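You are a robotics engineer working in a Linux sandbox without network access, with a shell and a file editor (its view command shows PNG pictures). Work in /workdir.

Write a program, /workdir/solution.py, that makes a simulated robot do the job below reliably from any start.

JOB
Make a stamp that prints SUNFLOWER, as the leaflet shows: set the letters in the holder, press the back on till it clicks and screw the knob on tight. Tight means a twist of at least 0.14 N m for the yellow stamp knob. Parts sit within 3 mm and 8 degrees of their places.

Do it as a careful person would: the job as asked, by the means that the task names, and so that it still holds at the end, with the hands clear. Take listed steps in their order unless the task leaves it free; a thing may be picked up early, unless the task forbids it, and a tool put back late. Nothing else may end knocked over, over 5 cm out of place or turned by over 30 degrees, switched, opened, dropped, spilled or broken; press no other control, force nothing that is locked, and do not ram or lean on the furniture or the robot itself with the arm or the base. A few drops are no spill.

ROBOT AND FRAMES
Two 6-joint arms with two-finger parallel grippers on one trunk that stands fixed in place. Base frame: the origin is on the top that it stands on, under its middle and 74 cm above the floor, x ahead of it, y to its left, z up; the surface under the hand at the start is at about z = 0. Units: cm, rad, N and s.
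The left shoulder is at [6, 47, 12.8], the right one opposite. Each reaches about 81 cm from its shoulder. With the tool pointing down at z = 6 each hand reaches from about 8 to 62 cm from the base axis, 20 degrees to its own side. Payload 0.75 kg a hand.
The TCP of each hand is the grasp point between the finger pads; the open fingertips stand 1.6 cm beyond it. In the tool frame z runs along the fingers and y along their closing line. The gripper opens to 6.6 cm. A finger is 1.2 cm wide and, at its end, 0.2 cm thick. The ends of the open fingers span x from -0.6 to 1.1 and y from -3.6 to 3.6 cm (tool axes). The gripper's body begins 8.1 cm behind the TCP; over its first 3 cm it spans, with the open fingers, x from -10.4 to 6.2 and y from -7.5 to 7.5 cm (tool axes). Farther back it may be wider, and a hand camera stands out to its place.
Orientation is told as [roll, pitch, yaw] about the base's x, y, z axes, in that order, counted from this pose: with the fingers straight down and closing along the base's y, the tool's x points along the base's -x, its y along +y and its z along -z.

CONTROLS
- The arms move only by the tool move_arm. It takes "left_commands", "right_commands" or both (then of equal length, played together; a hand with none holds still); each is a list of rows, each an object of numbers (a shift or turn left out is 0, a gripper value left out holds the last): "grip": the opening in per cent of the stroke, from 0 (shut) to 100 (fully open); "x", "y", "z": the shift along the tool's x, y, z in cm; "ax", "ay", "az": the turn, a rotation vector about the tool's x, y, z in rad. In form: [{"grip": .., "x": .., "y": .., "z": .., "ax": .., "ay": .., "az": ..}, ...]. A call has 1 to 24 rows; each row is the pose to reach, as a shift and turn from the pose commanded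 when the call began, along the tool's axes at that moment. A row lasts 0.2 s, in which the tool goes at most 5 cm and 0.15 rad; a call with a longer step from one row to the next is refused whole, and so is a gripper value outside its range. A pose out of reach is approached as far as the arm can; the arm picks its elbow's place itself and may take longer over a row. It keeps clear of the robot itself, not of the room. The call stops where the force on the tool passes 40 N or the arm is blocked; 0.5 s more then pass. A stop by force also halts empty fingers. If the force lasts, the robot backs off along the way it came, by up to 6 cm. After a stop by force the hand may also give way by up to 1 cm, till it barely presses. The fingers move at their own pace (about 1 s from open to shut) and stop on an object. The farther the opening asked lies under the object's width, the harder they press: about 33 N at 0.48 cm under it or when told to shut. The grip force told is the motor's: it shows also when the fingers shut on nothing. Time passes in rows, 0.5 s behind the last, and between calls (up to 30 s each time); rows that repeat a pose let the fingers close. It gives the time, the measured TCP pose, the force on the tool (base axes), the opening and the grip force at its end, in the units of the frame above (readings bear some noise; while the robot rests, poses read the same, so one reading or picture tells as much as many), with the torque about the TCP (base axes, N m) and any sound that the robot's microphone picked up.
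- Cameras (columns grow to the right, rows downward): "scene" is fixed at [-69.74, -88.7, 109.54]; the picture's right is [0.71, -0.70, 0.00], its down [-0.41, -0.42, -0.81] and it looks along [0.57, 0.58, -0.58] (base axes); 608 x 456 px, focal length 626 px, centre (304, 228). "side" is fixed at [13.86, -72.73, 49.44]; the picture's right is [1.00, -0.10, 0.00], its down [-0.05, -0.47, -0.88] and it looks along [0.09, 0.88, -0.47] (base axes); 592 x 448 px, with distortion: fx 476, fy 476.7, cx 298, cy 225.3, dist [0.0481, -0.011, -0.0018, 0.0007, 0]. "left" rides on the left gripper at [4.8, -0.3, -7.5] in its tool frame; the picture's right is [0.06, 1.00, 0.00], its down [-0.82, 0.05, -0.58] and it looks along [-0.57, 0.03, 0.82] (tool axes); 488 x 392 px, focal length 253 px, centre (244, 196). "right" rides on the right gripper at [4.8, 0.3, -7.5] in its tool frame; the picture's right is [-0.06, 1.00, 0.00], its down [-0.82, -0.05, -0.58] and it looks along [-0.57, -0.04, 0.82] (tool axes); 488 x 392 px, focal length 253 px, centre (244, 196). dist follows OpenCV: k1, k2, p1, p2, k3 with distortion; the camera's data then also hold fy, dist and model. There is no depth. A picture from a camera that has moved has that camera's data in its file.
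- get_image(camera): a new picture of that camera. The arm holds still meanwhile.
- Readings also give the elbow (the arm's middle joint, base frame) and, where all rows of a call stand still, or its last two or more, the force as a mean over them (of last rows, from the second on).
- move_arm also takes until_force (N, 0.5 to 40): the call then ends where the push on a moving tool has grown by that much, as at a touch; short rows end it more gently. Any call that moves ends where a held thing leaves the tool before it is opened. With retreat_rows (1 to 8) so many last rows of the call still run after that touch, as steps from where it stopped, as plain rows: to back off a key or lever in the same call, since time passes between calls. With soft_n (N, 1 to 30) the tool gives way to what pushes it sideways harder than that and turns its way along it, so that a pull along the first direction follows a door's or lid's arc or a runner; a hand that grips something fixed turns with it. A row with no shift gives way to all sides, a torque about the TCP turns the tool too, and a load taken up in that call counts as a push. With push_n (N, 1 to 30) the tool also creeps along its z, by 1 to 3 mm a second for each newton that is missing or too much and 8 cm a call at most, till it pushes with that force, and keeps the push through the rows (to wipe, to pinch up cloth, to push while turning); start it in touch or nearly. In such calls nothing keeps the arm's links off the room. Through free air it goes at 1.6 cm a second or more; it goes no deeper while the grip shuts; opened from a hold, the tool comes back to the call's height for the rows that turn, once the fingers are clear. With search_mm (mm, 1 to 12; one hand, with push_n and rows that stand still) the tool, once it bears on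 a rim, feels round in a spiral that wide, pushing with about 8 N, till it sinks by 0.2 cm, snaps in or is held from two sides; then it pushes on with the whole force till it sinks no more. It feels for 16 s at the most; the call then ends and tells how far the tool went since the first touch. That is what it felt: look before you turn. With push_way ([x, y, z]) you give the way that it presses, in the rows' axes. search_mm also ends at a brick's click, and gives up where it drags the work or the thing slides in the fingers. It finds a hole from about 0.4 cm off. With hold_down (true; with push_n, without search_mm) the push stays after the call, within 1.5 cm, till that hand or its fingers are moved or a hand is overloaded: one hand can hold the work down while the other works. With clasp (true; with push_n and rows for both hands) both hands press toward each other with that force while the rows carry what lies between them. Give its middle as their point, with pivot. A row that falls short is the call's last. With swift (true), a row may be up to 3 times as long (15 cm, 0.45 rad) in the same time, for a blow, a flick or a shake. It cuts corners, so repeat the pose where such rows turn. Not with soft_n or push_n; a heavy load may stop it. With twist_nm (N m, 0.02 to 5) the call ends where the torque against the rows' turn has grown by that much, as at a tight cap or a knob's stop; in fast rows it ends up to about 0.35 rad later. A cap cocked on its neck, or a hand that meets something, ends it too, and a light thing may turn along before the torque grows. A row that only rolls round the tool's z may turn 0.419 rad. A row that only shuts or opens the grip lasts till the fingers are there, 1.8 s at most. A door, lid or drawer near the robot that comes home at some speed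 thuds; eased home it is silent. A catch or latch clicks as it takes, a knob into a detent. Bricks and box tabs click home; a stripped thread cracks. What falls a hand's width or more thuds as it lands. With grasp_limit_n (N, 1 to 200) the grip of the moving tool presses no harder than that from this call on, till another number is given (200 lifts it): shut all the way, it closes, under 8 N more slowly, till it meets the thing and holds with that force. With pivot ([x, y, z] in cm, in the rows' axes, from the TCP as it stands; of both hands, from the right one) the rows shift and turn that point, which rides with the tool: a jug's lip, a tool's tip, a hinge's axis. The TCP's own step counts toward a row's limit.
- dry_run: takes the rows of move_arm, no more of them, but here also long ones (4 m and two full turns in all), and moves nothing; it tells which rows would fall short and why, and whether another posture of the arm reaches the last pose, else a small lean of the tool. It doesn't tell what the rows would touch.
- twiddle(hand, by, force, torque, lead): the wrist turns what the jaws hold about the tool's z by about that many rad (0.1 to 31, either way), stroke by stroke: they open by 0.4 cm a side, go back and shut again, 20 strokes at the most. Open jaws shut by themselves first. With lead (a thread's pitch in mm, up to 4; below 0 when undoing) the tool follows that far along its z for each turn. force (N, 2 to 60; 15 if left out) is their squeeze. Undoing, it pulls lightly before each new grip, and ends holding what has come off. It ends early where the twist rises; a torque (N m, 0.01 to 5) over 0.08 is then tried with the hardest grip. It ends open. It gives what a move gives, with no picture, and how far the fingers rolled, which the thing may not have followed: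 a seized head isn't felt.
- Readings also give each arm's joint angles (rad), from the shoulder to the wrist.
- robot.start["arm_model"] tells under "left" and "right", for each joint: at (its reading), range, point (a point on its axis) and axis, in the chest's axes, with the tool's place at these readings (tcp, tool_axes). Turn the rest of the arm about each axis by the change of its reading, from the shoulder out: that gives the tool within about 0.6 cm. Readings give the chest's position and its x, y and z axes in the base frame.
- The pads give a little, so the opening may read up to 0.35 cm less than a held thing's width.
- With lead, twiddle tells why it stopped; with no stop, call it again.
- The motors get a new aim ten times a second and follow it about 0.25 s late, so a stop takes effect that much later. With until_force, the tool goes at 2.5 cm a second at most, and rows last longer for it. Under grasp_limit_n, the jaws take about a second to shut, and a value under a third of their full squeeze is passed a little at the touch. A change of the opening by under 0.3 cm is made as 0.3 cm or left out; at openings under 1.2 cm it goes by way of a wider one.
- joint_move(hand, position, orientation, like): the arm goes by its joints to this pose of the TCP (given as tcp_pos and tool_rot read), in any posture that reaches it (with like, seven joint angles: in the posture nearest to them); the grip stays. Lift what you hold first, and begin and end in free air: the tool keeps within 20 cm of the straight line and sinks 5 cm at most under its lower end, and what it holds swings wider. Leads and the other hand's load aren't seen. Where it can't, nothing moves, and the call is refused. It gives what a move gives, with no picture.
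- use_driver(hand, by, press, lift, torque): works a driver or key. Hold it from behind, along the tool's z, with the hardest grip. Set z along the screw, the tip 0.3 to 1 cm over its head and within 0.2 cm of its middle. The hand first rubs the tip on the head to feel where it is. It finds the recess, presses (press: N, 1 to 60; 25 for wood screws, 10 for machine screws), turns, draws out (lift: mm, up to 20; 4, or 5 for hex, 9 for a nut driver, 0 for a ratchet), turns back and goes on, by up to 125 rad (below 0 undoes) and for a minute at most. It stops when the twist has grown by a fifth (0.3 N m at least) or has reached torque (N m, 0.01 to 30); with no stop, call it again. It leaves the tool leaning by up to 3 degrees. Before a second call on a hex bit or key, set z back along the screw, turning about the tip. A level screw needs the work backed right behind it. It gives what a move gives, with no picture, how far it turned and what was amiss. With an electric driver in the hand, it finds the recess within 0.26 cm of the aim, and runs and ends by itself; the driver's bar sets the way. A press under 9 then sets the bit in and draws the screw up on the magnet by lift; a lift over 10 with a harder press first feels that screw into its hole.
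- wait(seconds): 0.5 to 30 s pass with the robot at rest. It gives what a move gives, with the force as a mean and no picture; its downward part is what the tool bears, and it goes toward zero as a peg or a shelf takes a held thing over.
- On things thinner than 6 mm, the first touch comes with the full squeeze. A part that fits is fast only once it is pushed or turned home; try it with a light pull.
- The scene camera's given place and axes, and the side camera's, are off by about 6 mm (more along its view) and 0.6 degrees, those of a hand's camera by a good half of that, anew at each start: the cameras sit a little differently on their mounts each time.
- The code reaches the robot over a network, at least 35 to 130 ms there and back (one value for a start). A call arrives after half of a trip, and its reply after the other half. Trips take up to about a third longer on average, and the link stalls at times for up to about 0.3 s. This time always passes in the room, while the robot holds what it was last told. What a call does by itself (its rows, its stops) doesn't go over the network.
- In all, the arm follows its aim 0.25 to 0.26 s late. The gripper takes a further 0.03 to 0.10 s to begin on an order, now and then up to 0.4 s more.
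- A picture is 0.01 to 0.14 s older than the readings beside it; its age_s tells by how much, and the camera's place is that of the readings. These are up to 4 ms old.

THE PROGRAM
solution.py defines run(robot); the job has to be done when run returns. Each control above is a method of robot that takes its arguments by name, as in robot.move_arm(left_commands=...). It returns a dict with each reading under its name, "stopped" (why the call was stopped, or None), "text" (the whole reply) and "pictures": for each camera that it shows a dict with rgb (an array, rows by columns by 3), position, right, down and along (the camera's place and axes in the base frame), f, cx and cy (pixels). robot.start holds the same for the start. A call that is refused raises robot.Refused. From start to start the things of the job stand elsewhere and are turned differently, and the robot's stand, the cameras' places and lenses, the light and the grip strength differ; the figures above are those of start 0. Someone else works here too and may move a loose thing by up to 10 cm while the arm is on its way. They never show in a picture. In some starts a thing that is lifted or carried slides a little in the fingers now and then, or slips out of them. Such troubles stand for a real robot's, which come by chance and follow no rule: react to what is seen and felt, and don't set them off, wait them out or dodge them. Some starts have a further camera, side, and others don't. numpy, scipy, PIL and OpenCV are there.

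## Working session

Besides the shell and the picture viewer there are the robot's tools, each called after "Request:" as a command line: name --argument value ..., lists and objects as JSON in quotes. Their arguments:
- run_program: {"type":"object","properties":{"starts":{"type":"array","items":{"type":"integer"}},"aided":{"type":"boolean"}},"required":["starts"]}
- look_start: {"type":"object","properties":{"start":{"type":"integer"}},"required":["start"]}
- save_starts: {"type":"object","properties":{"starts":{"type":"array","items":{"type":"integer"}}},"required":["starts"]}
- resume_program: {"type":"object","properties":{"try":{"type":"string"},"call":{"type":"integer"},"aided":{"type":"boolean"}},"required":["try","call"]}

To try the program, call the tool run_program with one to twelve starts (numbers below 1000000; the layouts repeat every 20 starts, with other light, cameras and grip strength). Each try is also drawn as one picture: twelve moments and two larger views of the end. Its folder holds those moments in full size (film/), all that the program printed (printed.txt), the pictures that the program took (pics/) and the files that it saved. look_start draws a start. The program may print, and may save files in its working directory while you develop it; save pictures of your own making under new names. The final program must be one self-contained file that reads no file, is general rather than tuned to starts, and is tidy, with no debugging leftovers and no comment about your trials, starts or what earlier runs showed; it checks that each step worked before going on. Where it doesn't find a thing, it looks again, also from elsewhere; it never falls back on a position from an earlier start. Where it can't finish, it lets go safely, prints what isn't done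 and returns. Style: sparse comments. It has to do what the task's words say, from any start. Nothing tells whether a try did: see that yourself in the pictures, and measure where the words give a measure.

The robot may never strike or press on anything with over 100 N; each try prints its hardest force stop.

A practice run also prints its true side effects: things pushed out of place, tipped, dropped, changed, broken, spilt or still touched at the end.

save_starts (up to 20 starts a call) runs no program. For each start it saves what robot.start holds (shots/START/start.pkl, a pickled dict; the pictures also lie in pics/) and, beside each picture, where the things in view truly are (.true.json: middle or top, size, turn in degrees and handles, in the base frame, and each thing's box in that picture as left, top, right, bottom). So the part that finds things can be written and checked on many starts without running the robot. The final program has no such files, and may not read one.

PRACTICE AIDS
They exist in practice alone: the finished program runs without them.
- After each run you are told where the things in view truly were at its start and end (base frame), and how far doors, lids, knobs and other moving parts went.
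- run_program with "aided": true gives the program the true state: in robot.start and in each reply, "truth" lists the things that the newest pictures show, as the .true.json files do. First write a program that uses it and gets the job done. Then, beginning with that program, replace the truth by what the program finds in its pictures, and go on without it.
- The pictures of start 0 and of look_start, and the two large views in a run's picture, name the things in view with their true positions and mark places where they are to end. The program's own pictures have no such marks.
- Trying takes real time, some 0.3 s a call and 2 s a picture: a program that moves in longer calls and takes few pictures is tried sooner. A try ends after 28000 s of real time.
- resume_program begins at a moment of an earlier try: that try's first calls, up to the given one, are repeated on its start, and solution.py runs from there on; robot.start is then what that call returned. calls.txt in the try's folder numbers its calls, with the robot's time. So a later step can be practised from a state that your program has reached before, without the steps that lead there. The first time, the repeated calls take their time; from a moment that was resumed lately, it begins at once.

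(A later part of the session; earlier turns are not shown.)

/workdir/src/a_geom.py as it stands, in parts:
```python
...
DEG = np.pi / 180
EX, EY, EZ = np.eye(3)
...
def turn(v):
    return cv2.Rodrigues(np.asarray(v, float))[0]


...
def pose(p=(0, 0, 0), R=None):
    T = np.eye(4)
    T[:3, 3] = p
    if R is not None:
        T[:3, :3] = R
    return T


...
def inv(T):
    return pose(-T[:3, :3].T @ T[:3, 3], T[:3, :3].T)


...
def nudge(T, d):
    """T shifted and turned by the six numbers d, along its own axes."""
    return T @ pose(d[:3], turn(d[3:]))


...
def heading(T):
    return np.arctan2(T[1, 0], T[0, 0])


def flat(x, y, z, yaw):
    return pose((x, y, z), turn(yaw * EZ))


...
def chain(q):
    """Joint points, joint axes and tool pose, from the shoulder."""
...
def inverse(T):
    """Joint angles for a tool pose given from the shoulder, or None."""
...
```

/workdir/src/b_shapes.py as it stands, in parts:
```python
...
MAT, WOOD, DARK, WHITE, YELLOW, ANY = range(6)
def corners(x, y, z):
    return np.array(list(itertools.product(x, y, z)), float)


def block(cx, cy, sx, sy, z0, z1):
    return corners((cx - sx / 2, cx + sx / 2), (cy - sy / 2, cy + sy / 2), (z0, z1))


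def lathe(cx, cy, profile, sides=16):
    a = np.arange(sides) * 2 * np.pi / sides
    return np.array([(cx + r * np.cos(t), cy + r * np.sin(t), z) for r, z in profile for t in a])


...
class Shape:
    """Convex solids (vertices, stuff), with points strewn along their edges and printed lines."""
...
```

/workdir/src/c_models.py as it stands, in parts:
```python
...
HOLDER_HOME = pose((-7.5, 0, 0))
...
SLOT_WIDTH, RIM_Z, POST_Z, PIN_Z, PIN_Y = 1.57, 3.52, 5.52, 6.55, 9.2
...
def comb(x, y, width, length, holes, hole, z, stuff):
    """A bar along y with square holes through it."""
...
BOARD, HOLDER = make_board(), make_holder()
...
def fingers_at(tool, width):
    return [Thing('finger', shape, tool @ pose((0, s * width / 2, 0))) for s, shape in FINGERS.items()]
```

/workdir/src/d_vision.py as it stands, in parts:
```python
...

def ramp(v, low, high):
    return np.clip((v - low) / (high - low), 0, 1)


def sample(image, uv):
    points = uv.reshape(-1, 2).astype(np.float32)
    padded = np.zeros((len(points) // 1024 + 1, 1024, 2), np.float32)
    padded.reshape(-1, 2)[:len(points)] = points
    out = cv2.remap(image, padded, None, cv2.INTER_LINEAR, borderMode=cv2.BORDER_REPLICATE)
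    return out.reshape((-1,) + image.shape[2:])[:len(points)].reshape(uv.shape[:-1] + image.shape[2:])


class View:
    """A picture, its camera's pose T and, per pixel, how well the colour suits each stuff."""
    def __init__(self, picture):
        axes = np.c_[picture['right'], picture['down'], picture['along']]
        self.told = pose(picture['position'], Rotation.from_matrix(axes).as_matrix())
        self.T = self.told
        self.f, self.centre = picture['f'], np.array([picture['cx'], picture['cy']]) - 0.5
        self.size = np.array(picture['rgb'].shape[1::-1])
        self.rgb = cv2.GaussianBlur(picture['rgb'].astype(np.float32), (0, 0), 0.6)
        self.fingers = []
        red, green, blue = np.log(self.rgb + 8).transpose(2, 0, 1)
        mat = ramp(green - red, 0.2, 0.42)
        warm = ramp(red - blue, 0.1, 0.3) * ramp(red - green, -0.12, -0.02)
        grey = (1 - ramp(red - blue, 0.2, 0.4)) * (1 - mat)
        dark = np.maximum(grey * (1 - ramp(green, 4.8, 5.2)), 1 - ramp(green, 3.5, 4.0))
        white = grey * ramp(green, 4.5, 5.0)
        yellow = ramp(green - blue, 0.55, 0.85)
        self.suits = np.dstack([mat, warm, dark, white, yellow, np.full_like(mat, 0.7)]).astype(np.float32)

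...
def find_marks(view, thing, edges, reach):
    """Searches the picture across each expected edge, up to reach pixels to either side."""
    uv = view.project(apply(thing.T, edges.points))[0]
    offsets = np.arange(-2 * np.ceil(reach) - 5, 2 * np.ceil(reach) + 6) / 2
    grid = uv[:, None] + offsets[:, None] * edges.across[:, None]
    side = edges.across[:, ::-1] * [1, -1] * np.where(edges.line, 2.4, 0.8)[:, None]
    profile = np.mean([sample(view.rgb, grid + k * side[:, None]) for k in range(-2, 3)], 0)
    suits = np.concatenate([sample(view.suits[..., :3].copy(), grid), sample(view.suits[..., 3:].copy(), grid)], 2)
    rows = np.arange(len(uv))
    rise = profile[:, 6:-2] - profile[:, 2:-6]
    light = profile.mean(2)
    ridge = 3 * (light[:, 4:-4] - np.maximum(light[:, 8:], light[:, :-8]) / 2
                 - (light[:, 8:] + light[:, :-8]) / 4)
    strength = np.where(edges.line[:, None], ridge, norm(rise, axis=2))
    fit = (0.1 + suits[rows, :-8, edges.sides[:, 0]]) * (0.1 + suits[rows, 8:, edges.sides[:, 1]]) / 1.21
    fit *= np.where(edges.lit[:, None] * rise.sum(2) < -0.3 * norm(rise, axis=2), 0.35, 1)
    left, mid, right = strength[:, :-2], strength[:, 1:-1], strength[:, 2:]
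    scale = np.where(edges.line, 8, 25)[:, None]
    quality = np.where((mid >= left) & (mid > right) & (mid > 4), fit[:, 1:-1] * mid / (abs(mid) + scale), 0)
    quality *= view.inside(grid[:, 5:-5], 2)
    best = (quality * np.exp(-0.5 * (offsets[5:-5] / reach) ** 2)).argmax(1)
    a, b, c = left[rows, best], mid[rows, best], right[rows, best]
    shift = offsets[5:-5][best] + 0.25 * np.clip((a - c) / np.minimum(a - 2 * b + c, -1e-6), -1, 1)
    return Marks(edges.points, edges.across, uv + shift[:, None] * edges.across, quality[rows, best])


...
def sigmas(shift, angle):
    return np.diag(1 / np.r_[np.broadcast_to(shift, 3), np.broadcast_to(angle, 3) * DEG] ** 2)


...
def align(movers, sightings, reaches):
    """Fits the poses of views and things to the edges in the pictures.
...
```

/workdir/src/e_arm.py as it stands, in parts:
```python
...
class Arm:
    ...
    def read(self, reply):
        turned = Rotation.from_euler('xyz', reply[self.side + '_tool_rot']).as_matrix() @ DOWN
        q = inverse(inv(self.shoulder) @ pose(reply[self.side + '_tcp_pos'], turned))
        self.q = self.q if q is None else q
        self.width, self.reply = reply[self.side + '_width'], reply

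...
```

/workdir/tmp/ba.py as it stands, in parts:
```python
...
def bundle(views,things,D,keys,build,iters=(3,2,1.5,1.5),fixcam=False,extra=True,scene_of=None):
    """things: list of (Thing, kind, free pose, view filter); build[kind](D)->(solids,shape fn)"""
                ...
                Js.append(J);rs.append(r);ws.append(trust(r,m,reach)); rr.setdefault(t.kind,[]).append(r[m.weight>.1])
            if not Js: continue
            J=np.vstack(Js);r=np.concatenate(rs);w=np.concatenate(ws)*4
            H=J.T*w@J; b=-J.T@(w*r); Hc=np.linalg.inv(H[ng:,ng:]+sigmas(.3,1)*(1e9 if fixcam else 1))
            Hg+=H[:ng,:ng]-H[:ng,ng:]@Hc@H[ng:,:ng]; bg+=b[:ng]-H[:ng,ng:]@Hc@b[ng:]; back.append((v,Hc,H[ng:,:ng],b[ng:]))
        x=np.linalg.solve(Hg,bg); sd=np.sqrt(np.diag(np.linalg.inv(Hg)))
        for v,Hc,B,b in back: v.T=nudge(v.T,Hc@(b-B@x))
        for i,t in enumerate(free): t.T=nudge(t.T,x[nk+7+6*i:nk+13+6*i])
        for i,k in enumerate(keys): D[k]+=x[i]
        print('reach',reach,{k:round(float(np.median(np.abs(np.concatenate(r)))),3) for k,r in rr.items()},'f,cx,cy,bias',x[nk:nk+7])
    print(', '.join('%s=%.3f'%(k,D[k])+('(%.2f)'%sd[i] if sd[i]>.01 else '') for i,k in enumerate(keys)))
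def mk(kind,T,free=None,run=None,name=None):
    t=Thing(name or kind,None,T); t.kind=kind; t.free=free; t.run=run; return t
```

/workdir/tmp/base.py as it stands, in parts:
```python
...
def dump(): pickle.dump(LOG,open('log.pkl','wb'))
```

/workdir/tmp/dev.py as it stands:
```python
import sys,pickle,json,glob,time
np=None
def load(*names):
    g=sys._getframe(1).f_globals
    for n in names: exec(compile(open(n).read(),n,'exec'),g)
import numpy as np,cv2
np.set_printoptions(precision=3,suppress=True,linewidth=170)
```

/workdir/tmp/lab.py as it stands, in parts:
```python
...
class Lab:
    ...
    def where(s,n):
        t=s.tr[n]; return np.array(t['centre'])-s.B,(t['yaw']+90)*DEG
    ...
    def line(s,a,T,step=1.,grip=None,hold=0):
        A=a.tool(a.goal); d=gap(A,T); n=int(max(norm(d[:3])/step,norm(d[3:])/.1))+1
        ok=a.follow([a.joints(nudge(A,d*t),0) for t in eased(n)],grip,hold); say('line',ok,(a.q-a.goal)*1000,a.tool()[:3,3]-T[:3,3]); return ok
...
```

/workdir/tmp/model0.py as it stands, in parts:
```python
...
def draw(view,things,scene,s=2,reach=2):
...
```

View /workdir/tmp/a.png

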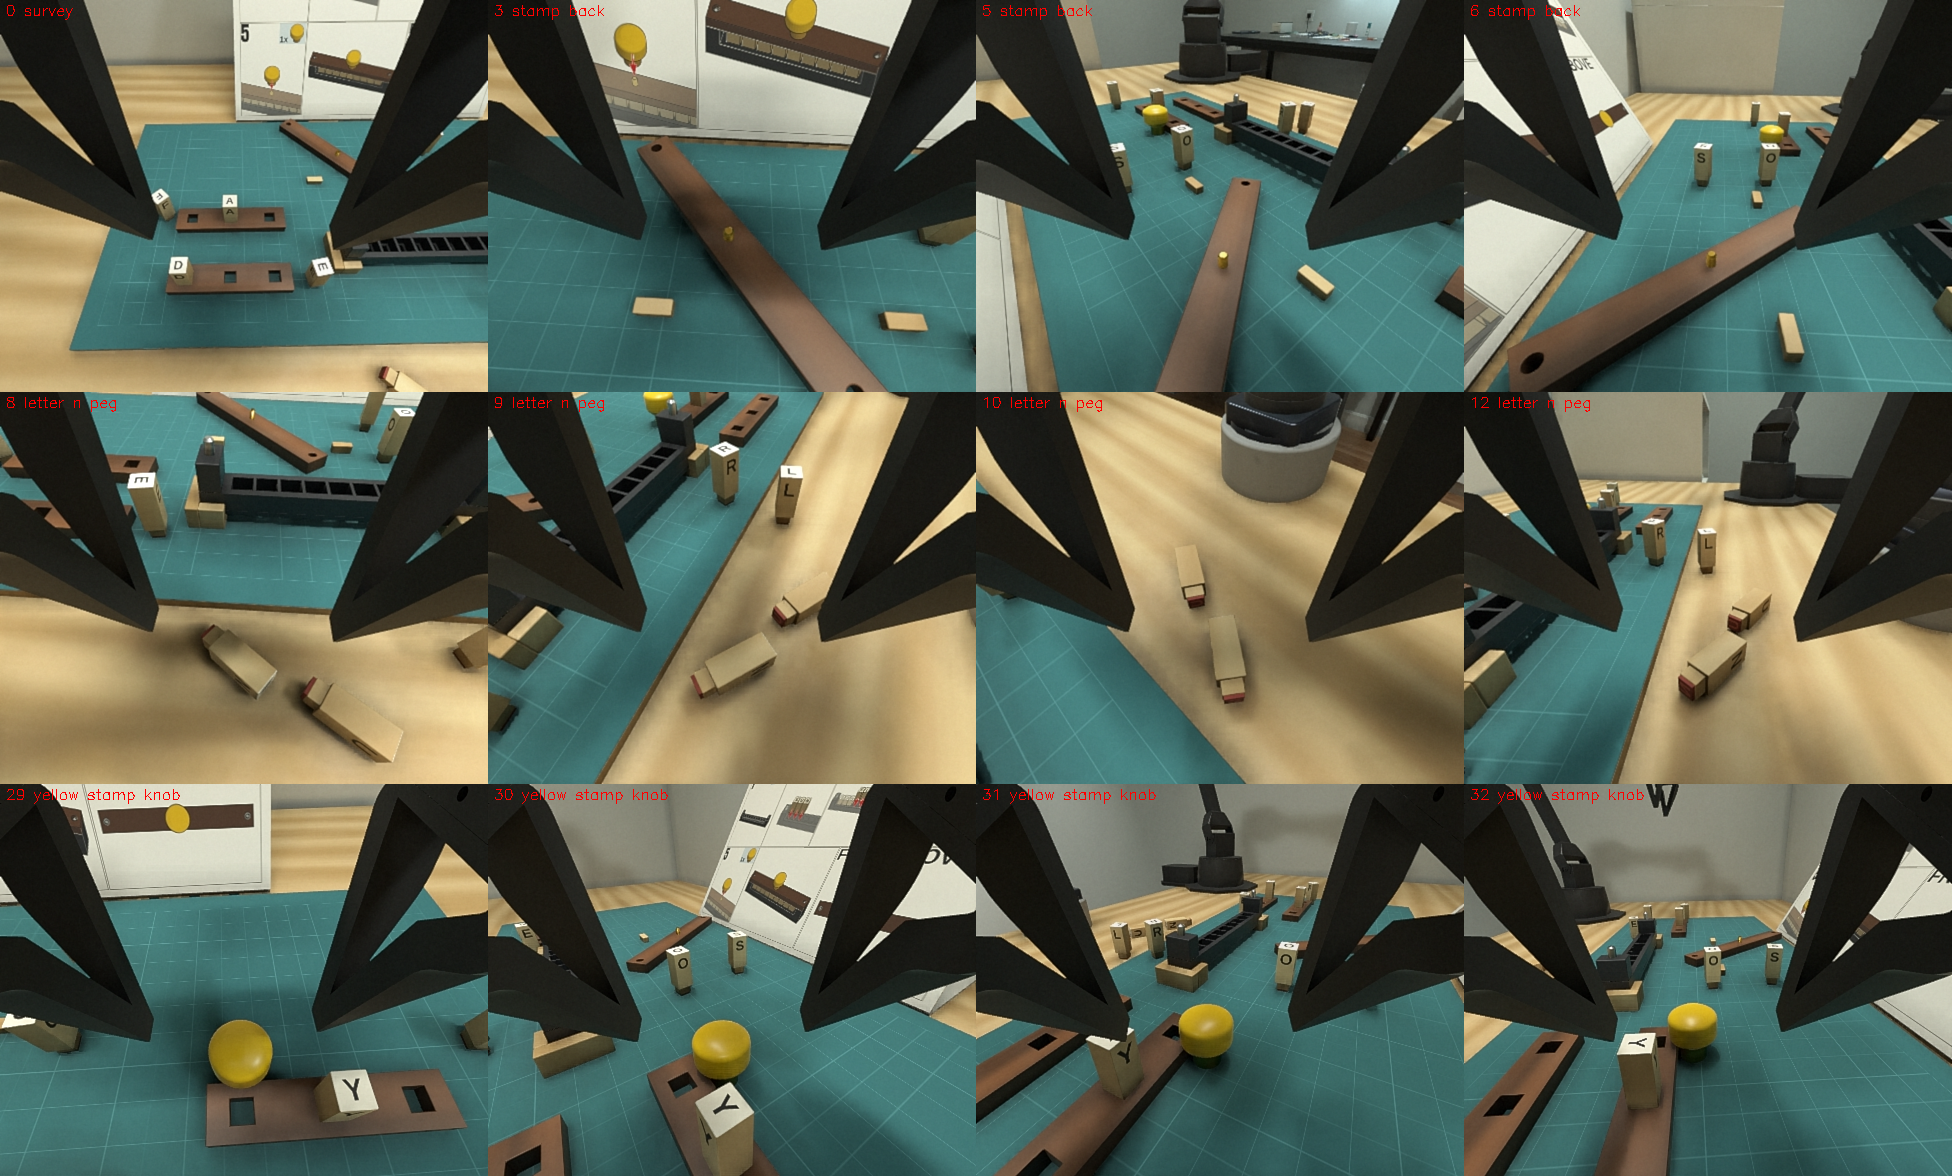

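```bash
cd /workdir; cat > tmp/cr.py <<'EOF'
import sys,pickle,numpy as np,cv2
# run out scale cols  idx:x:y:half ... (coordinates in the turned picture)
run,out,sc,cols=sys.argv[1],sys.argv[2],float(sys.argv[3]),int(sys.argv[4])
L=pickle.load(open(f'/workdir/runs/{run}/log.pkl','rb')); ims=[]
for a in sys.argv[5:]:
    i,x,y,h=map(int,a.split(':')); im=cv2.copyMakeBorder(L[i]['pic']['rgb'][::-1,::-1,::-1].copy(),200,200,200,200,0)[200+y-h:200+y+h,200+x-h:200+x+h]
    im=(255*(im/255.)**.75).astype(np.uint8)
    im=cv2.resize(im,(int(sc),int(sc)),interpolation=cv2.INTER_CUBIC); cv2.putText(im,a,(5,15),0,.5,(0,0,255),1); ims.append(im)
while len(ims)%cols: ims.append(ims[0]*0)
cv2.imwrite(out,np.vstack([np.hstack(ims[i:i+cols]) for i in range(0,len(ims),cols)]))
EOF
python tmp/cr.py 004_start14 tmp/a.png 480 4 8:350:325:55 9:248:272:50 10:250:270:50 12:250:275:45 8:230:75:50 8:320:95:50 31:230:255:45 6:245:255:25
```

```text
(no output)
```

View /workdir/tmp/a.png

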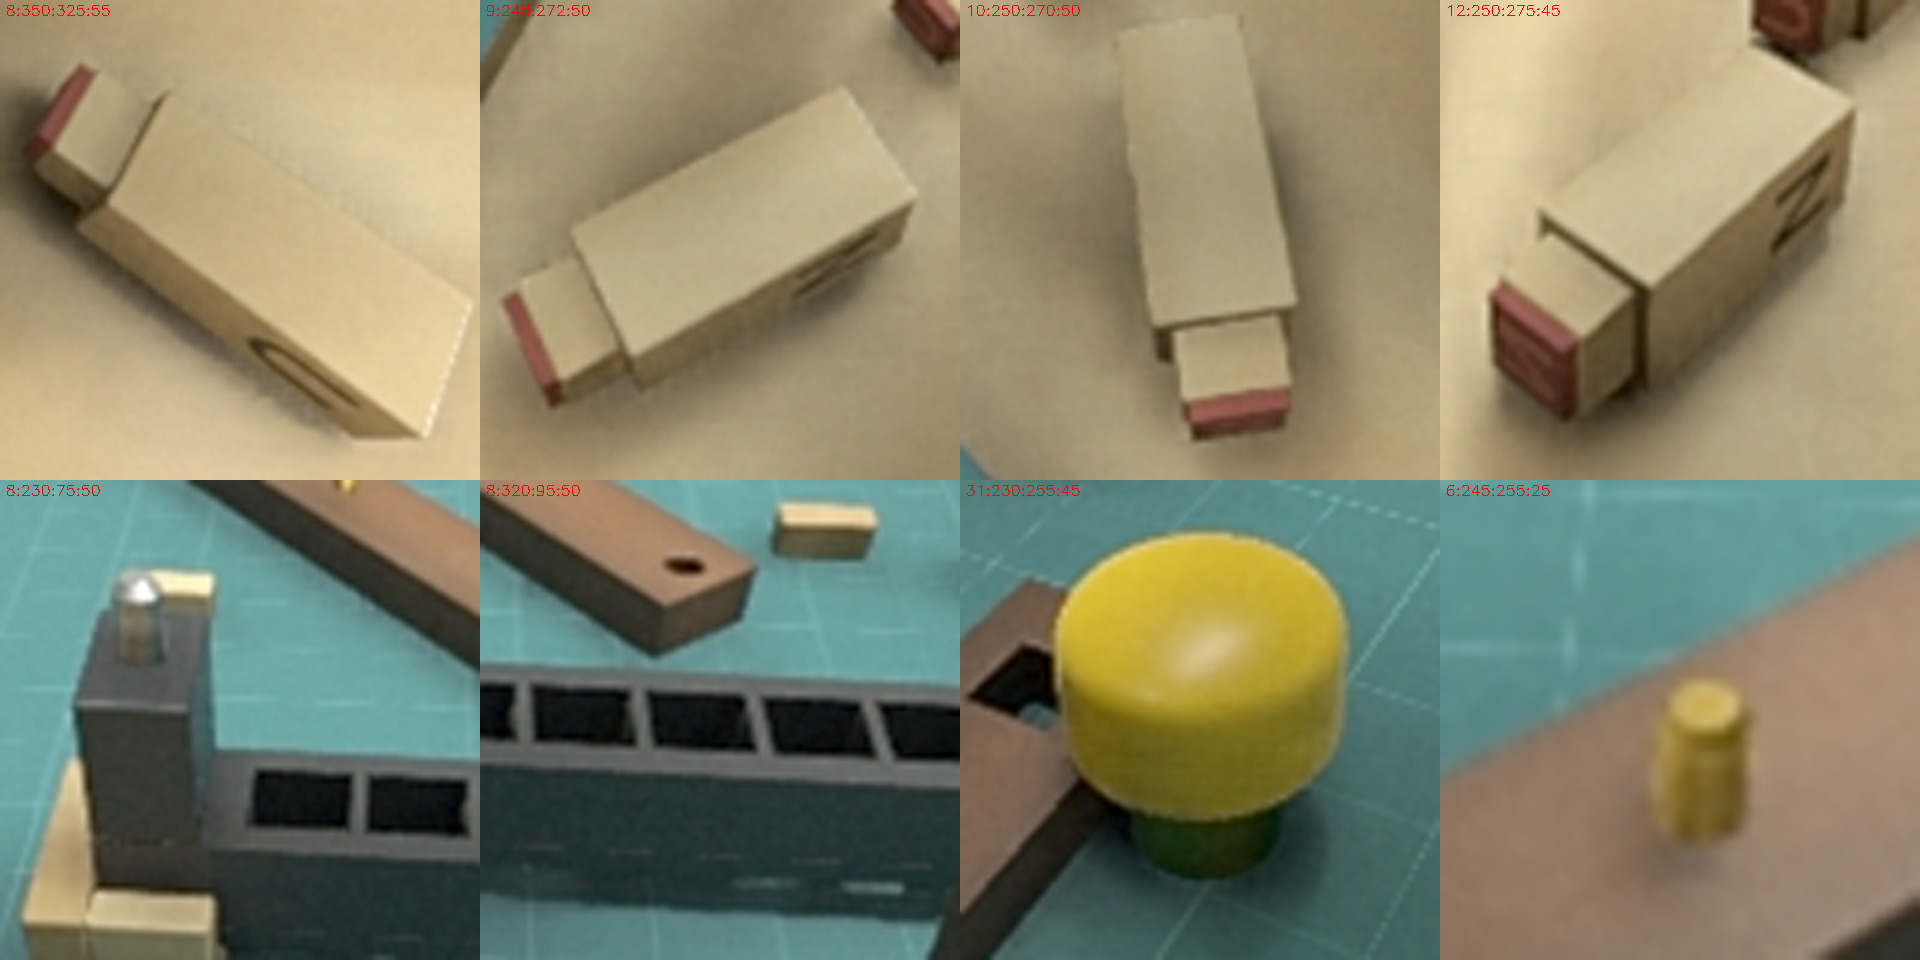

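```bash
cd /workdir; cat > tmp/f1.py <<'EOF'
from dev import *
load('src/a_geom.py','src/b_shapes.py','src/c_models.py','src/d_vision.py','tmp/ba.py')
exec(open('tmp/model0.py').read().split('def fingers')[1].split('\n',1)[1])
L=pickle.load(open('runs/004_start14/log.pkl','rb'))
D=dict(pw=1.5,pl=4.3,ps=1.0,nw=1.2,rw=1.15,rh=.2,bw=2.6,bl=20.,bh=1.2,sr=.28,sh=2.1,kr=1.6,k0=1.4,k1=3.0,kh=3.5,kt=1.25,ks=.9,k2=1.2)
def peg(D):
    d=type('d',(),D); return [(block(0,0,d.pw,d.pw,d.ps,d.pl-.02),WOOD),(block(0,0,d.pw,d.pw,d.pl-.02,d.pl),WHITE),(block(0,0,d.nw,d.nw,d.rh,d.ps),WOOD),(block(0,0,d.rw,d.rw,0,d.rh),ANY)]
def back(D):
    d=type('d',(),D); return [(block(0,0,d.bw,d.bl,0,d.bh),WOOD),(lathe(0,0,[(d.sr,d.bh),(d.sr,d.sh-.2),(.2,d.sh)],12),YELLOW)]
def knob(D):
    d=type('d',(),D); return [(lathe(0,0,[(d.kr,d.k0),(d.kr,d.k1),(d.kt,d.kh)],24),YELLOW),(lathe(0,0,[(d.ks,0),(d.ks,d.k0)],24),ANY)]
build={'board':(lambda D:BOARD.solids,lambda D:BOARD),'holder':(lambda D:HOLDER.solids,lambda D:HOLDER)}
for k,f in(('peg',peg),('back',back),('knob',knob)): build[k]=(f,(lambda f:lambda D:Shape(f(D)))(f))
V=[]
for e in L:
    if e['tag'] in('press',) or not e['ok']: continue
    v=View(e['pic']); v.T=e['T']; v.fingers=fingers_at(inv(e['mount']),e['w']); v.run=None; v.cam=int(e['side']=='left'); v.i=len(V); V.append(v)
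B=L[0]['B']; things=[mk('board',np.eye(4)),mk('holder',HOLDER_HOME,sigmas(.1,1))]; things[0].shape=BOARD; things[1].shape=HOLDER
tr=L[-1]['truth']
for n,t in tr.items():
    c=np.array(t['centre'])-B; yaw=(t['yaw']+90)*DEG
    if 'peg' in n:
        if t['tilt']>45:
            best=None
            for k in range(4):
                th=mk('peg',pose(c*[1,1,0]+[0,0,.75],turn((yaw+k*np.pi/2)*EZ)@turn(90*DEG*EY))@pose((0,0,-2.15)),sigmas(.3,5),name=n); th.shape=Shape(peg(D))
                sh=align([(th,th.T,sigmas(.2,3))],[(v,th,things) for v in V[8:13]],(4,3,2))[1][:,1].sum()
                if best is None or sh>best[0]: best=(sh,th)
            things.append(best[1]); print(n,best[0])
        else: things.append(mk('peg',flat(c[0],c[1],c[2]-2.2,yaw),sigmas(.2,3),name=n)); things[-1].shape=Shape(peg(D))
    if 'back' in n: things.append(mk('back',flat(c[0],c[1],.89,yaw),sigmas((.2,.2,.001),(.01,.01,3)),name=n))
    if 'knob' in n: things.append(mk('knob',flat(c[0],c[1],.89,0),sigmas((.2,.2,.001),.01),name=n))
bundle(V,things,D,[k for k in D if k!='k2'],build,iters=(4,3,2,1.5,1.5))
for t in things: print(t.name,t.T[:3,3],t.T[:3,2],round(heading(t.T)/DEG,1))
pickle.dump((D,[(t.name,t.kind,t.T) for t in things],[v.T for v in V]),open('tmp/f1.pkl','wb'))
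ims=[draw(V[i],things[1:],things,3)[::-1,::-1][400:1100,400:1200] for i in(9,12,6,31)]
cv2.imwrite('tmp/a.png',np.vstack([np.hstack(ims[:2]),np.hstack(ims[2:])]))
EOF
time python tmp/f1.py
```

```text
letter n peg 426.0
letter u peg 306.0
reach 4 {'board': 0.194, 'holder': 0.35, 'peg': 0.341, 'back': 0.387, 'knob': 0.816} f,cx,cy,bias [-0.     0.047  0.425  0.233  0.276  0.     0.   ]
reach 3 {'board': 0.336, 'holder': 0.38, 'peg': 0.288, 'back': 0.302, 'knob': 0.61} f,cx,cy,bias [-0.     0.055  0.447  0.238  0.286  0.     0.   ]
reach 2 {'board': 0.357, 'holder': 0.375, 'peg': 0.305, 'back': 0.317, 'knob': 0.487} f,cx,cy,bias [-0.     0.059  0.497  0.234  0.279  0.     0.   ]
reach 1.5 {'board': 0.398, 'holder': 0.398, 'peg': 0.334, 'back': 0.35, 'knob': 0.523} f,cx,cy,bias [-0.     0.064  0.557  0.216  0.259  0.     0.   ]
reach 1.5 {'board': 0.452, 'holder': 0.437, 'peg': 0.382, 'back': 0.411, 'knob': 0.598} f,cx,cy,bias [-0.001  0.069  0.587  0.208  0.252  0.     0.   ]
pw=1.477, pl=4.339, ps=0.913, nw=1.091, rw=1.100(0.01), rh=0.202, bw=2.547, bl=19.974, bh=1.190, sr=0.248, sh=2.113(0.02), kr=1.589(0.36), k0=1.754(0.19), k1=3.011(0.78), kh=3.404(0.60), kt=1.246(0.93), ks=0.897
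board [0. 0. 0.] [0. 0. 1.] 0.0
holder [-7.498 -0.004 -0.005] [ 0.    -0.001  1.   ] 0.0
letter o peg [ 1.613 -6.492  0.853] [ 0.    -0.001  1.   ] 95.5
letter f peg [-2.087 29.227  0.872] [-0.001 -0.011  1.   ] -134.7
letter s peg [ 8.232 -6.001  0.854] [-0.004  0.001  1.   ] 78.6
letter w peg [  0.127 -31.435   0.857] [-0.003  0.003  1.   ] 172.3
letter e peg [-10.342  13.003   0.867] [ 0.012 -0.001  1.   ] -80.0
letter r peg [-13.401  -6.114   0.862] [-0.003  0.005  1.   ] -25.2
letter n peg [-18.075   8.317   0.765] [-0.622 -0.783 -0.004] 104.3
letter l peg [-18.309  -6.626  -0.033] [-0.001  0.005  1.   ] -72.6
letter u peg [-20.679   2.914   0.757] [-0.558 -0.83  -0.006] 115.2
stamp back [6.918 6.808 0.894] [-0.  0.  1.] 129.7
yellow stamp knob [ -0.481 -17.101   0.89 ] [-0.  0.  1.] 0.0
letter y peg [ -2.995 -21.495   1.062] [0. 0. 1.] -0.0
letter a peg [-2.997 21.502  1.071] [ 0.001 -0.004  1.   ] -0.3
letter d peg [-10.003  26.014   1.08 ] [ 0.002 -0.007  1.   ] -0.0
real	0m19.184s
user	0m36.115s
sys	0m0.459s
```

View /workdir/tmp/a.png

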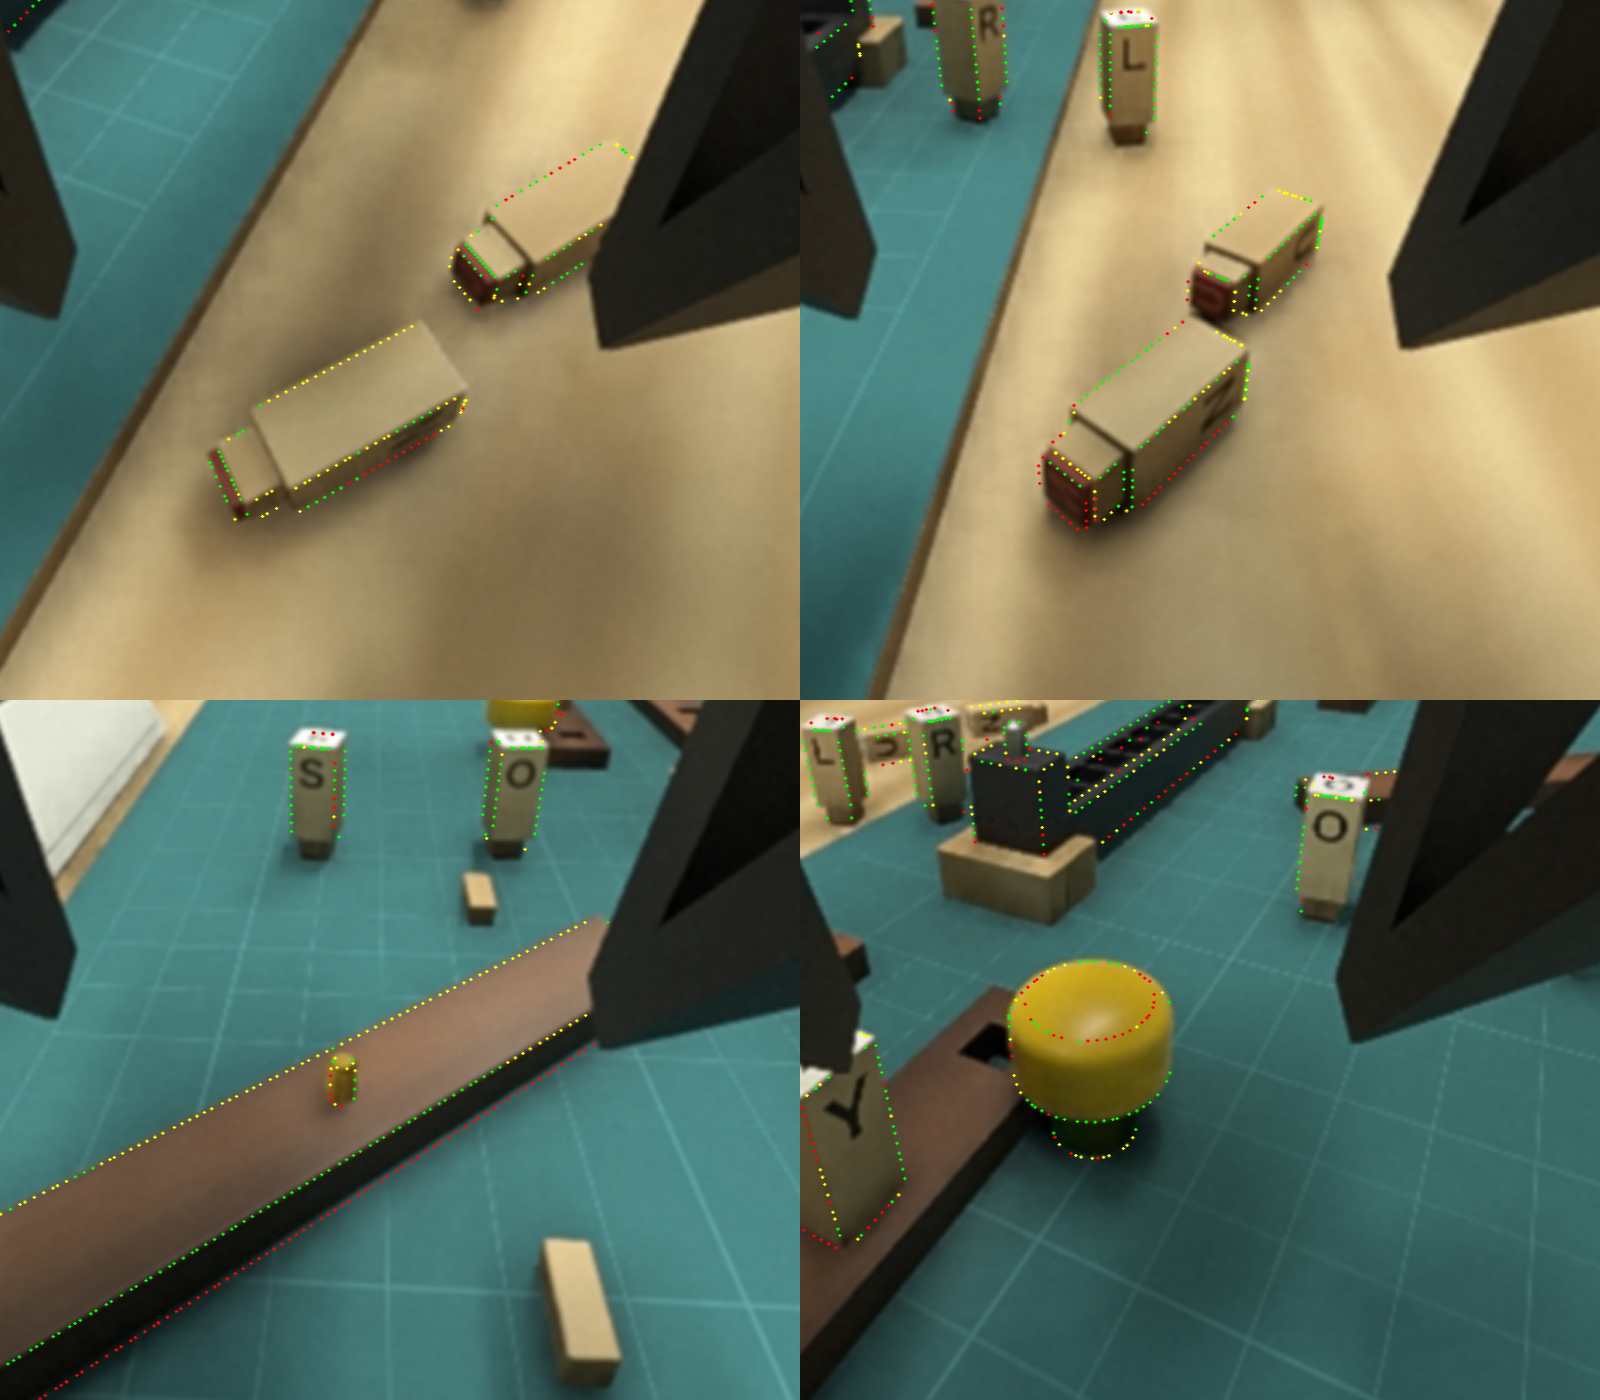

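```bash
cd /workdir; python - <<'EOF'
s=open('src/d_vision.py').read()
s=s.replace("""        self.rgb = cv2.GaussianBlur(picture['rgb'].astype(np.float32), (0, 0), 0.6)
""","""        self.light = cv2.GaussianBlur(picture['rgb'].astype(np.float32) ** GAMMA, (0, 0), 0.6)
        self.rgb = self.light ** (1 / GAMMA)
""")
s=s.replace("""def ramp(v, low, high):""","""GAMMA = 2.2


def ramp(v, low, high):""")
s=s.replace("""    profile = np.mean([sample(view.rgb, grid + k * side[:, None]) for k in range(-2, 3)], 0)
""","""    linear = np.mean([sample(view.light, grid + k * side[:, None]) for k in range(-2, 3)], 0)
    profile = linear ** (1 / GAMMA)
""")
s=s.replace("""    a, b, c = left[rows, best], mid[rows, best], right[rows, best]
    shift = offsets[5:-5][best] + 0.25 * np.clip((a - c) / np.minimum(a - 2 * b + c, -1e-6), -1, 1)
""","""    # Blur is symmetric in linear light only, so the exact place is taken there.
    step = np.einsum('nok,nk->no', linear[:, 4:] - linear[:, :-4], rise[rows, best + 1])
    peak = np.where(edges.line[:, None], np.pad(ridge, ((0, 0), (2, 2)), 'edge'), step)
    top = best + 2 + np.argmax([peak[rows, best + k] for k in (2, 3, 4)], 0)
    a, b, c = (peak[rows, top + k] for k in (-1, 0, 1))
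    shift = offsets[2:-2][top] + 0.25 * np.clip((a - c) / np.minimum(a - 2 * b + c, -1e-6), -1, 1)
""")
open('src/d_vision.py','w').write(s)
s=open('tmp/ba.py').read()
s=s.replace("        for i,k in enumerate(keys): D[k]+=x[i]\n","        for i,k in enumerate(keys): D[k]+=x[i]\n        for v in views: v.f*=1+x[nk]; v.centre=v.centre+x[nk+1:nk+3]\n")
s=s.replace("x[nk:nk+7])","x[nk:nk+7],views[0].f,views[0].centre)")
open('tmp/ba.py','w').write(s)
s=open('tmp/f1.py').read()
s=s.replace("L=pickle.load","GAMMA=float(sys.argv[1])\nL=pickle.load",1)
open('tmp/f1.py','w').write(s)
EOF
for g in 1 2.2; do OMP_NUM_THREADS=1 OPENBLAS_NUM_THREADS=1 python tmp/f1.py $g > tmp/o$g.txt & done; wait; head -8 tmp/o1.txt; cat tmp/o2.2.txt
```

```text
letter n peg 426.0
letter u peg 306.0
reach 4 {'board': 0.193, 'holder': 0.351, 'peg': 0.342, 'back': 0.39, 'knob': 0.816} f,cx,cy,bias [-0.     0.047  0.422  0.233  0.275  0.     0.   ] 253.36237649799943 [243.547 195.922]
reach 3 {'board': 0.205, 'holder': 0.36, 'peg': 0.278, 'back': 0.235, 'knob': 0.419} f,cx,cy,bias [-0.     0.015  0.02   0.241  0.286  0.     0.   ] 253.33283876628764 [243.561 195.942]
reach 2 {'board': 0.204, 'holder': 0.339, 'peg': 0.271, 'back': 0.242, 'knob': 0.324} f,cx,cy,bias [-0.     0.001 -0.01   0.242  0.284  0.     0.   ] 253.30348721205678 [243.562 195.932]
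reach 1.5 {'board': 0.204, 'holder': 0.34, 'peg': 0.266, 'back': 0.239, 'knob': 0.325} f,cx,cy,bias [-0.     0.002 -0.02   0.234  0.276  0.     0.   ] 253.25952390743439 [243.564 195.913]
reach 1.5 {'board': 0.2, 'holder': 0.339, 'peg': 0.262, 'back': 0.233, 'knob': 0.311} f,cx,cy,bias [0.    0.005 0.02  0.233 0.276 0.    0.   ] 253.26564876930314 [243.569 195.933]
pw=1.478, pl=4.300, ps=0.908, nw=1.085, rw=1.051(0.01), rh=0.215, bw=2.544, bl=19.978, bh=1.186, sr=0.244, sh=2.113(0.01), kr=1.590(0.36), k0=1.763(0.19), k1=3.017(0.78), kh=3.409(0.60), kt=1.246(0.93), ks=0.894
letter n peg 417.0
letter u peg 308.0
reach 4 {'board': 0.188, 'holder': 0.255, 'peg': 0.311, 'back': 0.348, 'knob': 0.797} f,cx,cy,bias [0.    0.048 0.54  0.11  0.097 0.    0.   ] 253.51805689919829 [243.548 196.04 ]
reach 3 {'board': 0.192, 'holder': 0.25, 'peg': 0.199, 'back': 0.166, 'knob': 0.413} f,cx,cy,bias [-0.    -0.003  0.018  0.123  0.11   0.     0.   ] 253.4968063845399 [243.545 196.059]
reach 2 {'board': 0.191, 'holder': 0.246, 'peg': 0.192, 'back': 0.17, 'knob': 0.254} f,cx,cy,bias [-0.     0.021  0.004  0.128  0.113  0.     0.   ] 253.4841228459115 [243.565 196.062]
reach 1.5 {'board': 0.192, 'holder': 0.241, 'peg': 0.189, 'back': 0.169, 'knob': 0.273} f,cx,cy,bias [-0.     0.011 -0.007  0.128  0.113  0.     0.   ] 253.4563282889854 [243.576 196.055]
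reach 1.5 {'board': 0.189, 'holder': 0.238, 'peg': 0.189, 'back': 0.164, 'knob': 0.259} f,cx,cy,bias [-0.     0.004 -0.002  0.126  0.112  0.     0.   ] 253.44075361115267 [243.58  196.052]
pw=1.478, pl=4.299, ps=0.910, nw=1.091, rw=1.066(0.01), rh=0.220, bw=2.540, bl=19.967, bh=1.187, sr=0.243, sh=2.118(0.01), kr=1.588(0.37), k0=1.762(0.19), k1=3.010(0.78), kh=3.400(0.60), kt=1.245(0.93), ks=0.903
board [0. 0. 0.] [0. 0. 1.] 0.0
holder [-7.496  0.001 -0.009] [-0.001 -0.001  1.   ] 0.0
letter o peg [ 1.62  -6.49   0.897] [-0.002 -0.002  1.   ] 95.5
letter f peg [-2.075 29.212  0.909] [-0.004 -0.007  1.   ] -135.0
letter s peg [ 8.227 -5.993  0.892] [-0.003 -0.001  1.   ] 78.7
letter w peg [  0.135 -31.434   0.898] [-0.005  0.003  1.   ] 172.5
letter e peg [-10.296  13.027   0.907] [ 0.001 -0.006  1.   ] -80.1
letter r peg [-13.395  -6.104   0.904] [-0.004  0.001  1.   ] -25.3
letter n peg [-18.071   8.325   0.741] [-0.622 -0.783  0.004] -172.8
letter l peg [-18.295  -6.648  -0.004] [-0.005  0.011  1.   ] -72.4
letter u peg [-20.675   2.916   0.744] [-0.559 -0.829  0.   ] 148.5
stamp back [6.918 6.813 0.895] [-0.  0.  1.] 129.7
yellow stamp knob [ -0.479 -17.099   0.89 ] [0. 0. 1.] 0.0
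letter y peg [ -2.994 -21.495   1.1  ] [ 0.001 -0.001  1.   ] 0.1
letter a peg [-2.995 21.513  1.113] [ 0.    -0.005  1.   ] -0.1
letter d peg [-9.99  26.017  1.119] [-0.    -0.007  1.   ] -0.3
```

```bash
cd /workdir; cat > tmp/f2.py <<'EOF'
from dev import *
load('src/a_geom.py','src/b_shapes.py','src/c_models.py','src/d_vision.py','tmp/ba.py')
GAMMA=float(sys.argv[1])
D=dict(s=1.57,rim=3.52,w=2.6,post=8.42,pz=5.52,z0=1.72,pitch=1.75,pr=.32,pin=6.55,l=10.)
def holder(D):
    d=type('d',(),D); solids=comb(0,0,d.w,2*d.post,[d.pitch*(4-i) for i in range(9)],d.s,(d.z0,d.rim),DARK)
    for s in(-1,1):
        solids.append((corners((-d.w/2,d.w/2),(s*d.post,s*d.l),(d.z0,d.pz)),DARK))
        solids.append((lathe(0,s*PIN_Y,[(d.pr,d.pz),(d.pr,d.pin-.2),(.15,d.pin)],12),ANY))
    return solids
build={'board':(lambda D:BOARD.solids,lambda D:BOARD),'holder':(holder,lambda D:Shape(holder(D)))}
O=pickle.load(open('tmp/loc.pkl','rb')); L=pickle.load(open('runs/004_start14/log.pkl','rb'))
for run in('003_start0','003_start17','14'):
    V=[]
    for o in (L if run=='14' else [o for o in O if o['run']==run][::3]):
        v=View(o['pic']); v.T=o['T']; v.run=None
        if run=='14': v.fingers=fingers_at(inv(o['mount']),o['w']); v.cam=int(o['side']=='left')
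        else: v.fingers=fingers_at(inv(nudge(np.eye(4),np.array({'left':[4.76,-.3,-7.45,-0.4905,-0.4615,1.4594],'right':[4.755,.3,-7.52,-0.4693,-0.4979,1.5743]}[o['h']]))),o['w']); v.cam=int(o['h']=='left')
        V.append(v)
    things=[mk('board',np.eye(4)),mk('holder',HOLDER_HOME,sigmas((.1,.1,.001),1))]
    bundle(V,things,dict(D),list(D),build,iters=(2,1.5)); print(things[1].T[:3,3])
EOF
export OMP_NUM_THREADS=1 OPENBLAS_NUM_THREADS=1; for g in 2.2 3; do python tmp/f2.py $g > tmp/o$g.txt & done; wait; grep -v "reach 2" tmp/o2.2.txt tmp/o3.txt
```

```text
tmp/o2.2.txt:reach 1.5 {'board': 0.164, 'holder': 0.194} f,cx,cy,bias [-0.     0.023 -0.023  0.069  0.1    0.     0.   ] 253.08382490096366 [243.645 195.467]
tmp/o2.2.txt:s=1.558, rim=3.506, w=2.605, post=8.427, pz=5.527, z0=1.724, pitch=1.750, pr=0.325, pin=6.543(0.02), l=9.987
tmp/o2.2.txt:[-7.502  0.005  0.   ]
tmp/o2.2.txt:reach 1.5 {'board': 0.15, 'holder': 0.154} f,cx,cy,bias [ 0.    -0.022  0.06   0.086  0.109  0.     0.   ] 253.88346163625397 [243.575 195.984]
tmp/o2.2.txt:s=1.559, rim=3.511, w=2.604, post=8.431, pz=5.514, z0=1.692, pitch=1.749, pr=0.346, pin=6.510(0.01), l=9.982
tmp/o2.2.txt:[-7.498  0.002 -0.   ]
tmp/o2.2.txt:reach 1.5 {'board': 0.213, 'holder': 0.194} f,cx,cy,bias [0.001 0.013 0.265 0.081 0.067 0.    0.   ] 254.15711576363788 [243.485 196.109]
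tmp/o2.2.txt:s=1.557, rim=3.512, w=2.601, post=8.440, pz=5.544, z0=1.717, pitch=1.747, pr=0.337, pin=6.534(0.01), l=9.989
tmp/o2.2.txt:[-7.484  0.002  0.   ]
tmp/o3.txt:reach 1.5 {'board': 0.171, 'holder': 0.242} f,cx,cy,bias [-0.     0.029 -0.023  0.001 -0.021  0.     0.   ] 253.2680705046424 [243.651 195.548]
tmp/o3.txt:s=1.554, rim=3.505, w=2.602, post=8.424, pz=5.525, z0=1.713(0.01), pitch=1.750, pr=0.327, pin=6.547(0.01), l=9.990
tmp/o3.txt:[-7.499  0.006  0.   ]
tmp/o3.txt:reach 1.5 {'board': 0.153, 'holder': 0.16} f,cx,cy,bias [ 0.    -0.01   0.073 -0.004  0.099  0.     0.   ] 253.92026935907415 [243.571 195.979]
tmp/o3.txt:s=1.557, rim=3.508, w=2.606, post=8.432, pz=5.510, z0=1.685, pitch=1.749, pr=0.344, pin=6.513(0.01), l=9.982
tmp/o3.txt:[-7.495  0.003 -0.   ]
tmp/o3.txt:reach 1.5 {'board': 0.232, 'holder': 0.207} f,cx,cy,bias [0.001 0.005 0.278 0.035 0.003 0.    0.   ] 254.26396975090142 [243.47  196.158]
tmp/o3.txt:s=1.549, rim=3.512, w=2.603, post=8.441, pz=5.543, z0=1.716, pitch=1.748, pr=0.339, pin=6.538(0.01), l=9.989
tmp/o3.txt:[-7.482  0.002  0.   ]
```

```bash
cd /workdir; cat > tmp/k2.py <<'EOF'
from dev import *
load('src/a_geom.py')
L=pickle.load(open('runs/004_start14/log.pkl','rb')); S=pose((6,-47,12.8))
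for e in L:
    if 'aim' not in e: continue
    r=e['rep']; q=e['q']; qa=inverse(inv(S)@e['aim']); P,A,T=chain(q)
    F=np.array(r['right_ft_force']); M=np.array(r['right_ft_torque'])
    tau=(A*(np.cross((T[:3,3]-P)/100,F)+M)).sum(1)
    print(((q-qa)*1000).round(1),tau.round(2))
print(q); print(L[-7]['rep']['text']); print(L[-6]['rep']['text'])
EOF
python tmp/k2.py
```

```text
[  5.6 -14.6  -6.4 -13.5   3.7  11.3] [-0.05 -0.72 -0.51 -0.02  0.03  0.01]
[ -3.3 -15.   -2.9  -5.8   1.9   2.5] [-0.34 -0.33 -0.07 -0.17  0.09 -0.02]
[  2.8 -14.   -5.   -5.8   3.4   9. ] [ 0.08 -0.64 -0.61  0.08 -0.07  0.03]
[  2.9 -15.6  -2.4  -5.7  -0.    6.5] [ 0.08 -0.93 -1.24  0.03 -0.38 -0.01]
[  1.7 -20.8  -6.4 -11.2   9.3   6.5] [-0.46 -6.12 -3.3  -0.16  0.4  -0.05]
[  0.1 -33.   -6.   -6.4  15.8   1.4] [ 0.05 -7.91 -2.82  0.08  1.51 -0.06]
[ -4.1 -43.2  -9.5  -5.7  28.6  -3.6] [ -0.09 -11.26  -2.25   0.15   3.35  -0.05]
[ -3.6 -54.9 -11.3  -4.7  39.3  -3.4] [ 0.22 -0.08  0.43  0.08  0.25  0.01]
[ -0.8 -63.6 -15.4 -12.9  44.1   1. ] [-0.33 -0.68 -0.13 -0.12  0.26 -0.01]
[ -5.  -26.8  -6.5  -7.1  43.4 -10. ] [ 0.37  1.23  0.75  0.09 -0.07 -0.02]
[ -5.  -24.2  -7.4   0.3  35.1  -7.7] [ 0.35  0.81  0.53  0.14 -0.03 -0.01]
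[-10.6 -26.4  -9.2   2.1  33.3 -11.6] [ 0.13  1.14  0.77  0.08 -0.02  0.02]
[ -8.8 -29.3  -4.4   2.1  33.1 -13.2] [-0.33  0.86  0.76 -0.12  0.07  0.01]
[1.144 0.273 1.761 0.011 1.064 1.167]
time: 333.9
left_tcp_pos: [30.07, 40.4, 26.21]
left_tool_rot: [-0.117, -0.023, -0.143]
left_ft_force: [1.2, 0.2, 0.3]
left_mean force: [-0.01, 0.07, 0.04]
left_ft_torque: [0.0, 0.03, 0.01]
left_width: 6.59
left_finger_force: 0.2
left_joint angles: [0.175, -0.377, 0.0, 1.843, 0.117, 1.649, 0.04]
left_elbow: [0.61, 47.99, 42.92]
right_tcp_pos: [22.94, -9.26, 2.51]
right_tool_rot: [0.024, -0.007, -0.028]
right_ft_force: [-5.8, -13.8, 32.2]
right_mean force: [-5.03, -13.47, 32.19]
right_ft_torque: [-0.36, 0.47, 0.06]
right_width: 0.0
right_finger_force: 21.8
right_joint angles: [1.147, 0.347, 0.0, 1.806, 0.005, 0.963, 1.171]
right_elbow: [12.5, -32.6, 39.0]
right joints allow a turn about the tool's z of: [1.745, -4.189]
chest position: [-0.01, -0.01, 12.78]
chest axes: [[1.0, 0.0, 0.0002], [0.0, 1.0, -0.0001], [-0.0002, 0.0001, 1.0]]
time: 335.2
left_tcp_pos: [30.07, 40.4, 26.21]
left_tool_rot: [-0.117, -0.023, -0.143]
left_ft_force: [0.2, 0.3, 0.0]
left_ft_torque: [0.01, -0.01, 0.02]
left_width: 6.59
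left_finger_force: 0.0
left_joint angles: [0.175, -0.377, 0.0, 1.843, 0.117, 1.649, 0.04]
left_elbow: [0.61, 47.99, 42.92]
right_tcp_pos: [22.91, -9.25, 2.54]
right_tool_rot: [0.026, -0.007, -0.028]
right_ft_force: [-1.2, -1.3, 0.4]
right_ft_torque: [0.07, -0.05, -0.01]
right_width: 0.0
right_finger_force: 0.0
right_joint angles: [1.147, 0.346, 0.0, 1.806, 0.005, 0.962, 1.171]
right_elbow: [12.5, -32.6, 39.0]
right joints allow a turn about the tool's z of: [1.745, -4.189]
chest position: [-0.01, -0.01, 12.78]
chest axes: [[1.0, 0.0, 0.0], [0.0, 1.0, 0.0], [0.0, 0.0, 1.0]]
stops so far: 1, the hardest at 45 N
stopped in row 3 (right hand): the force on the tool passed its limit at 45 N (the readings are from after the stop); the commanded pose is now the measured one
```

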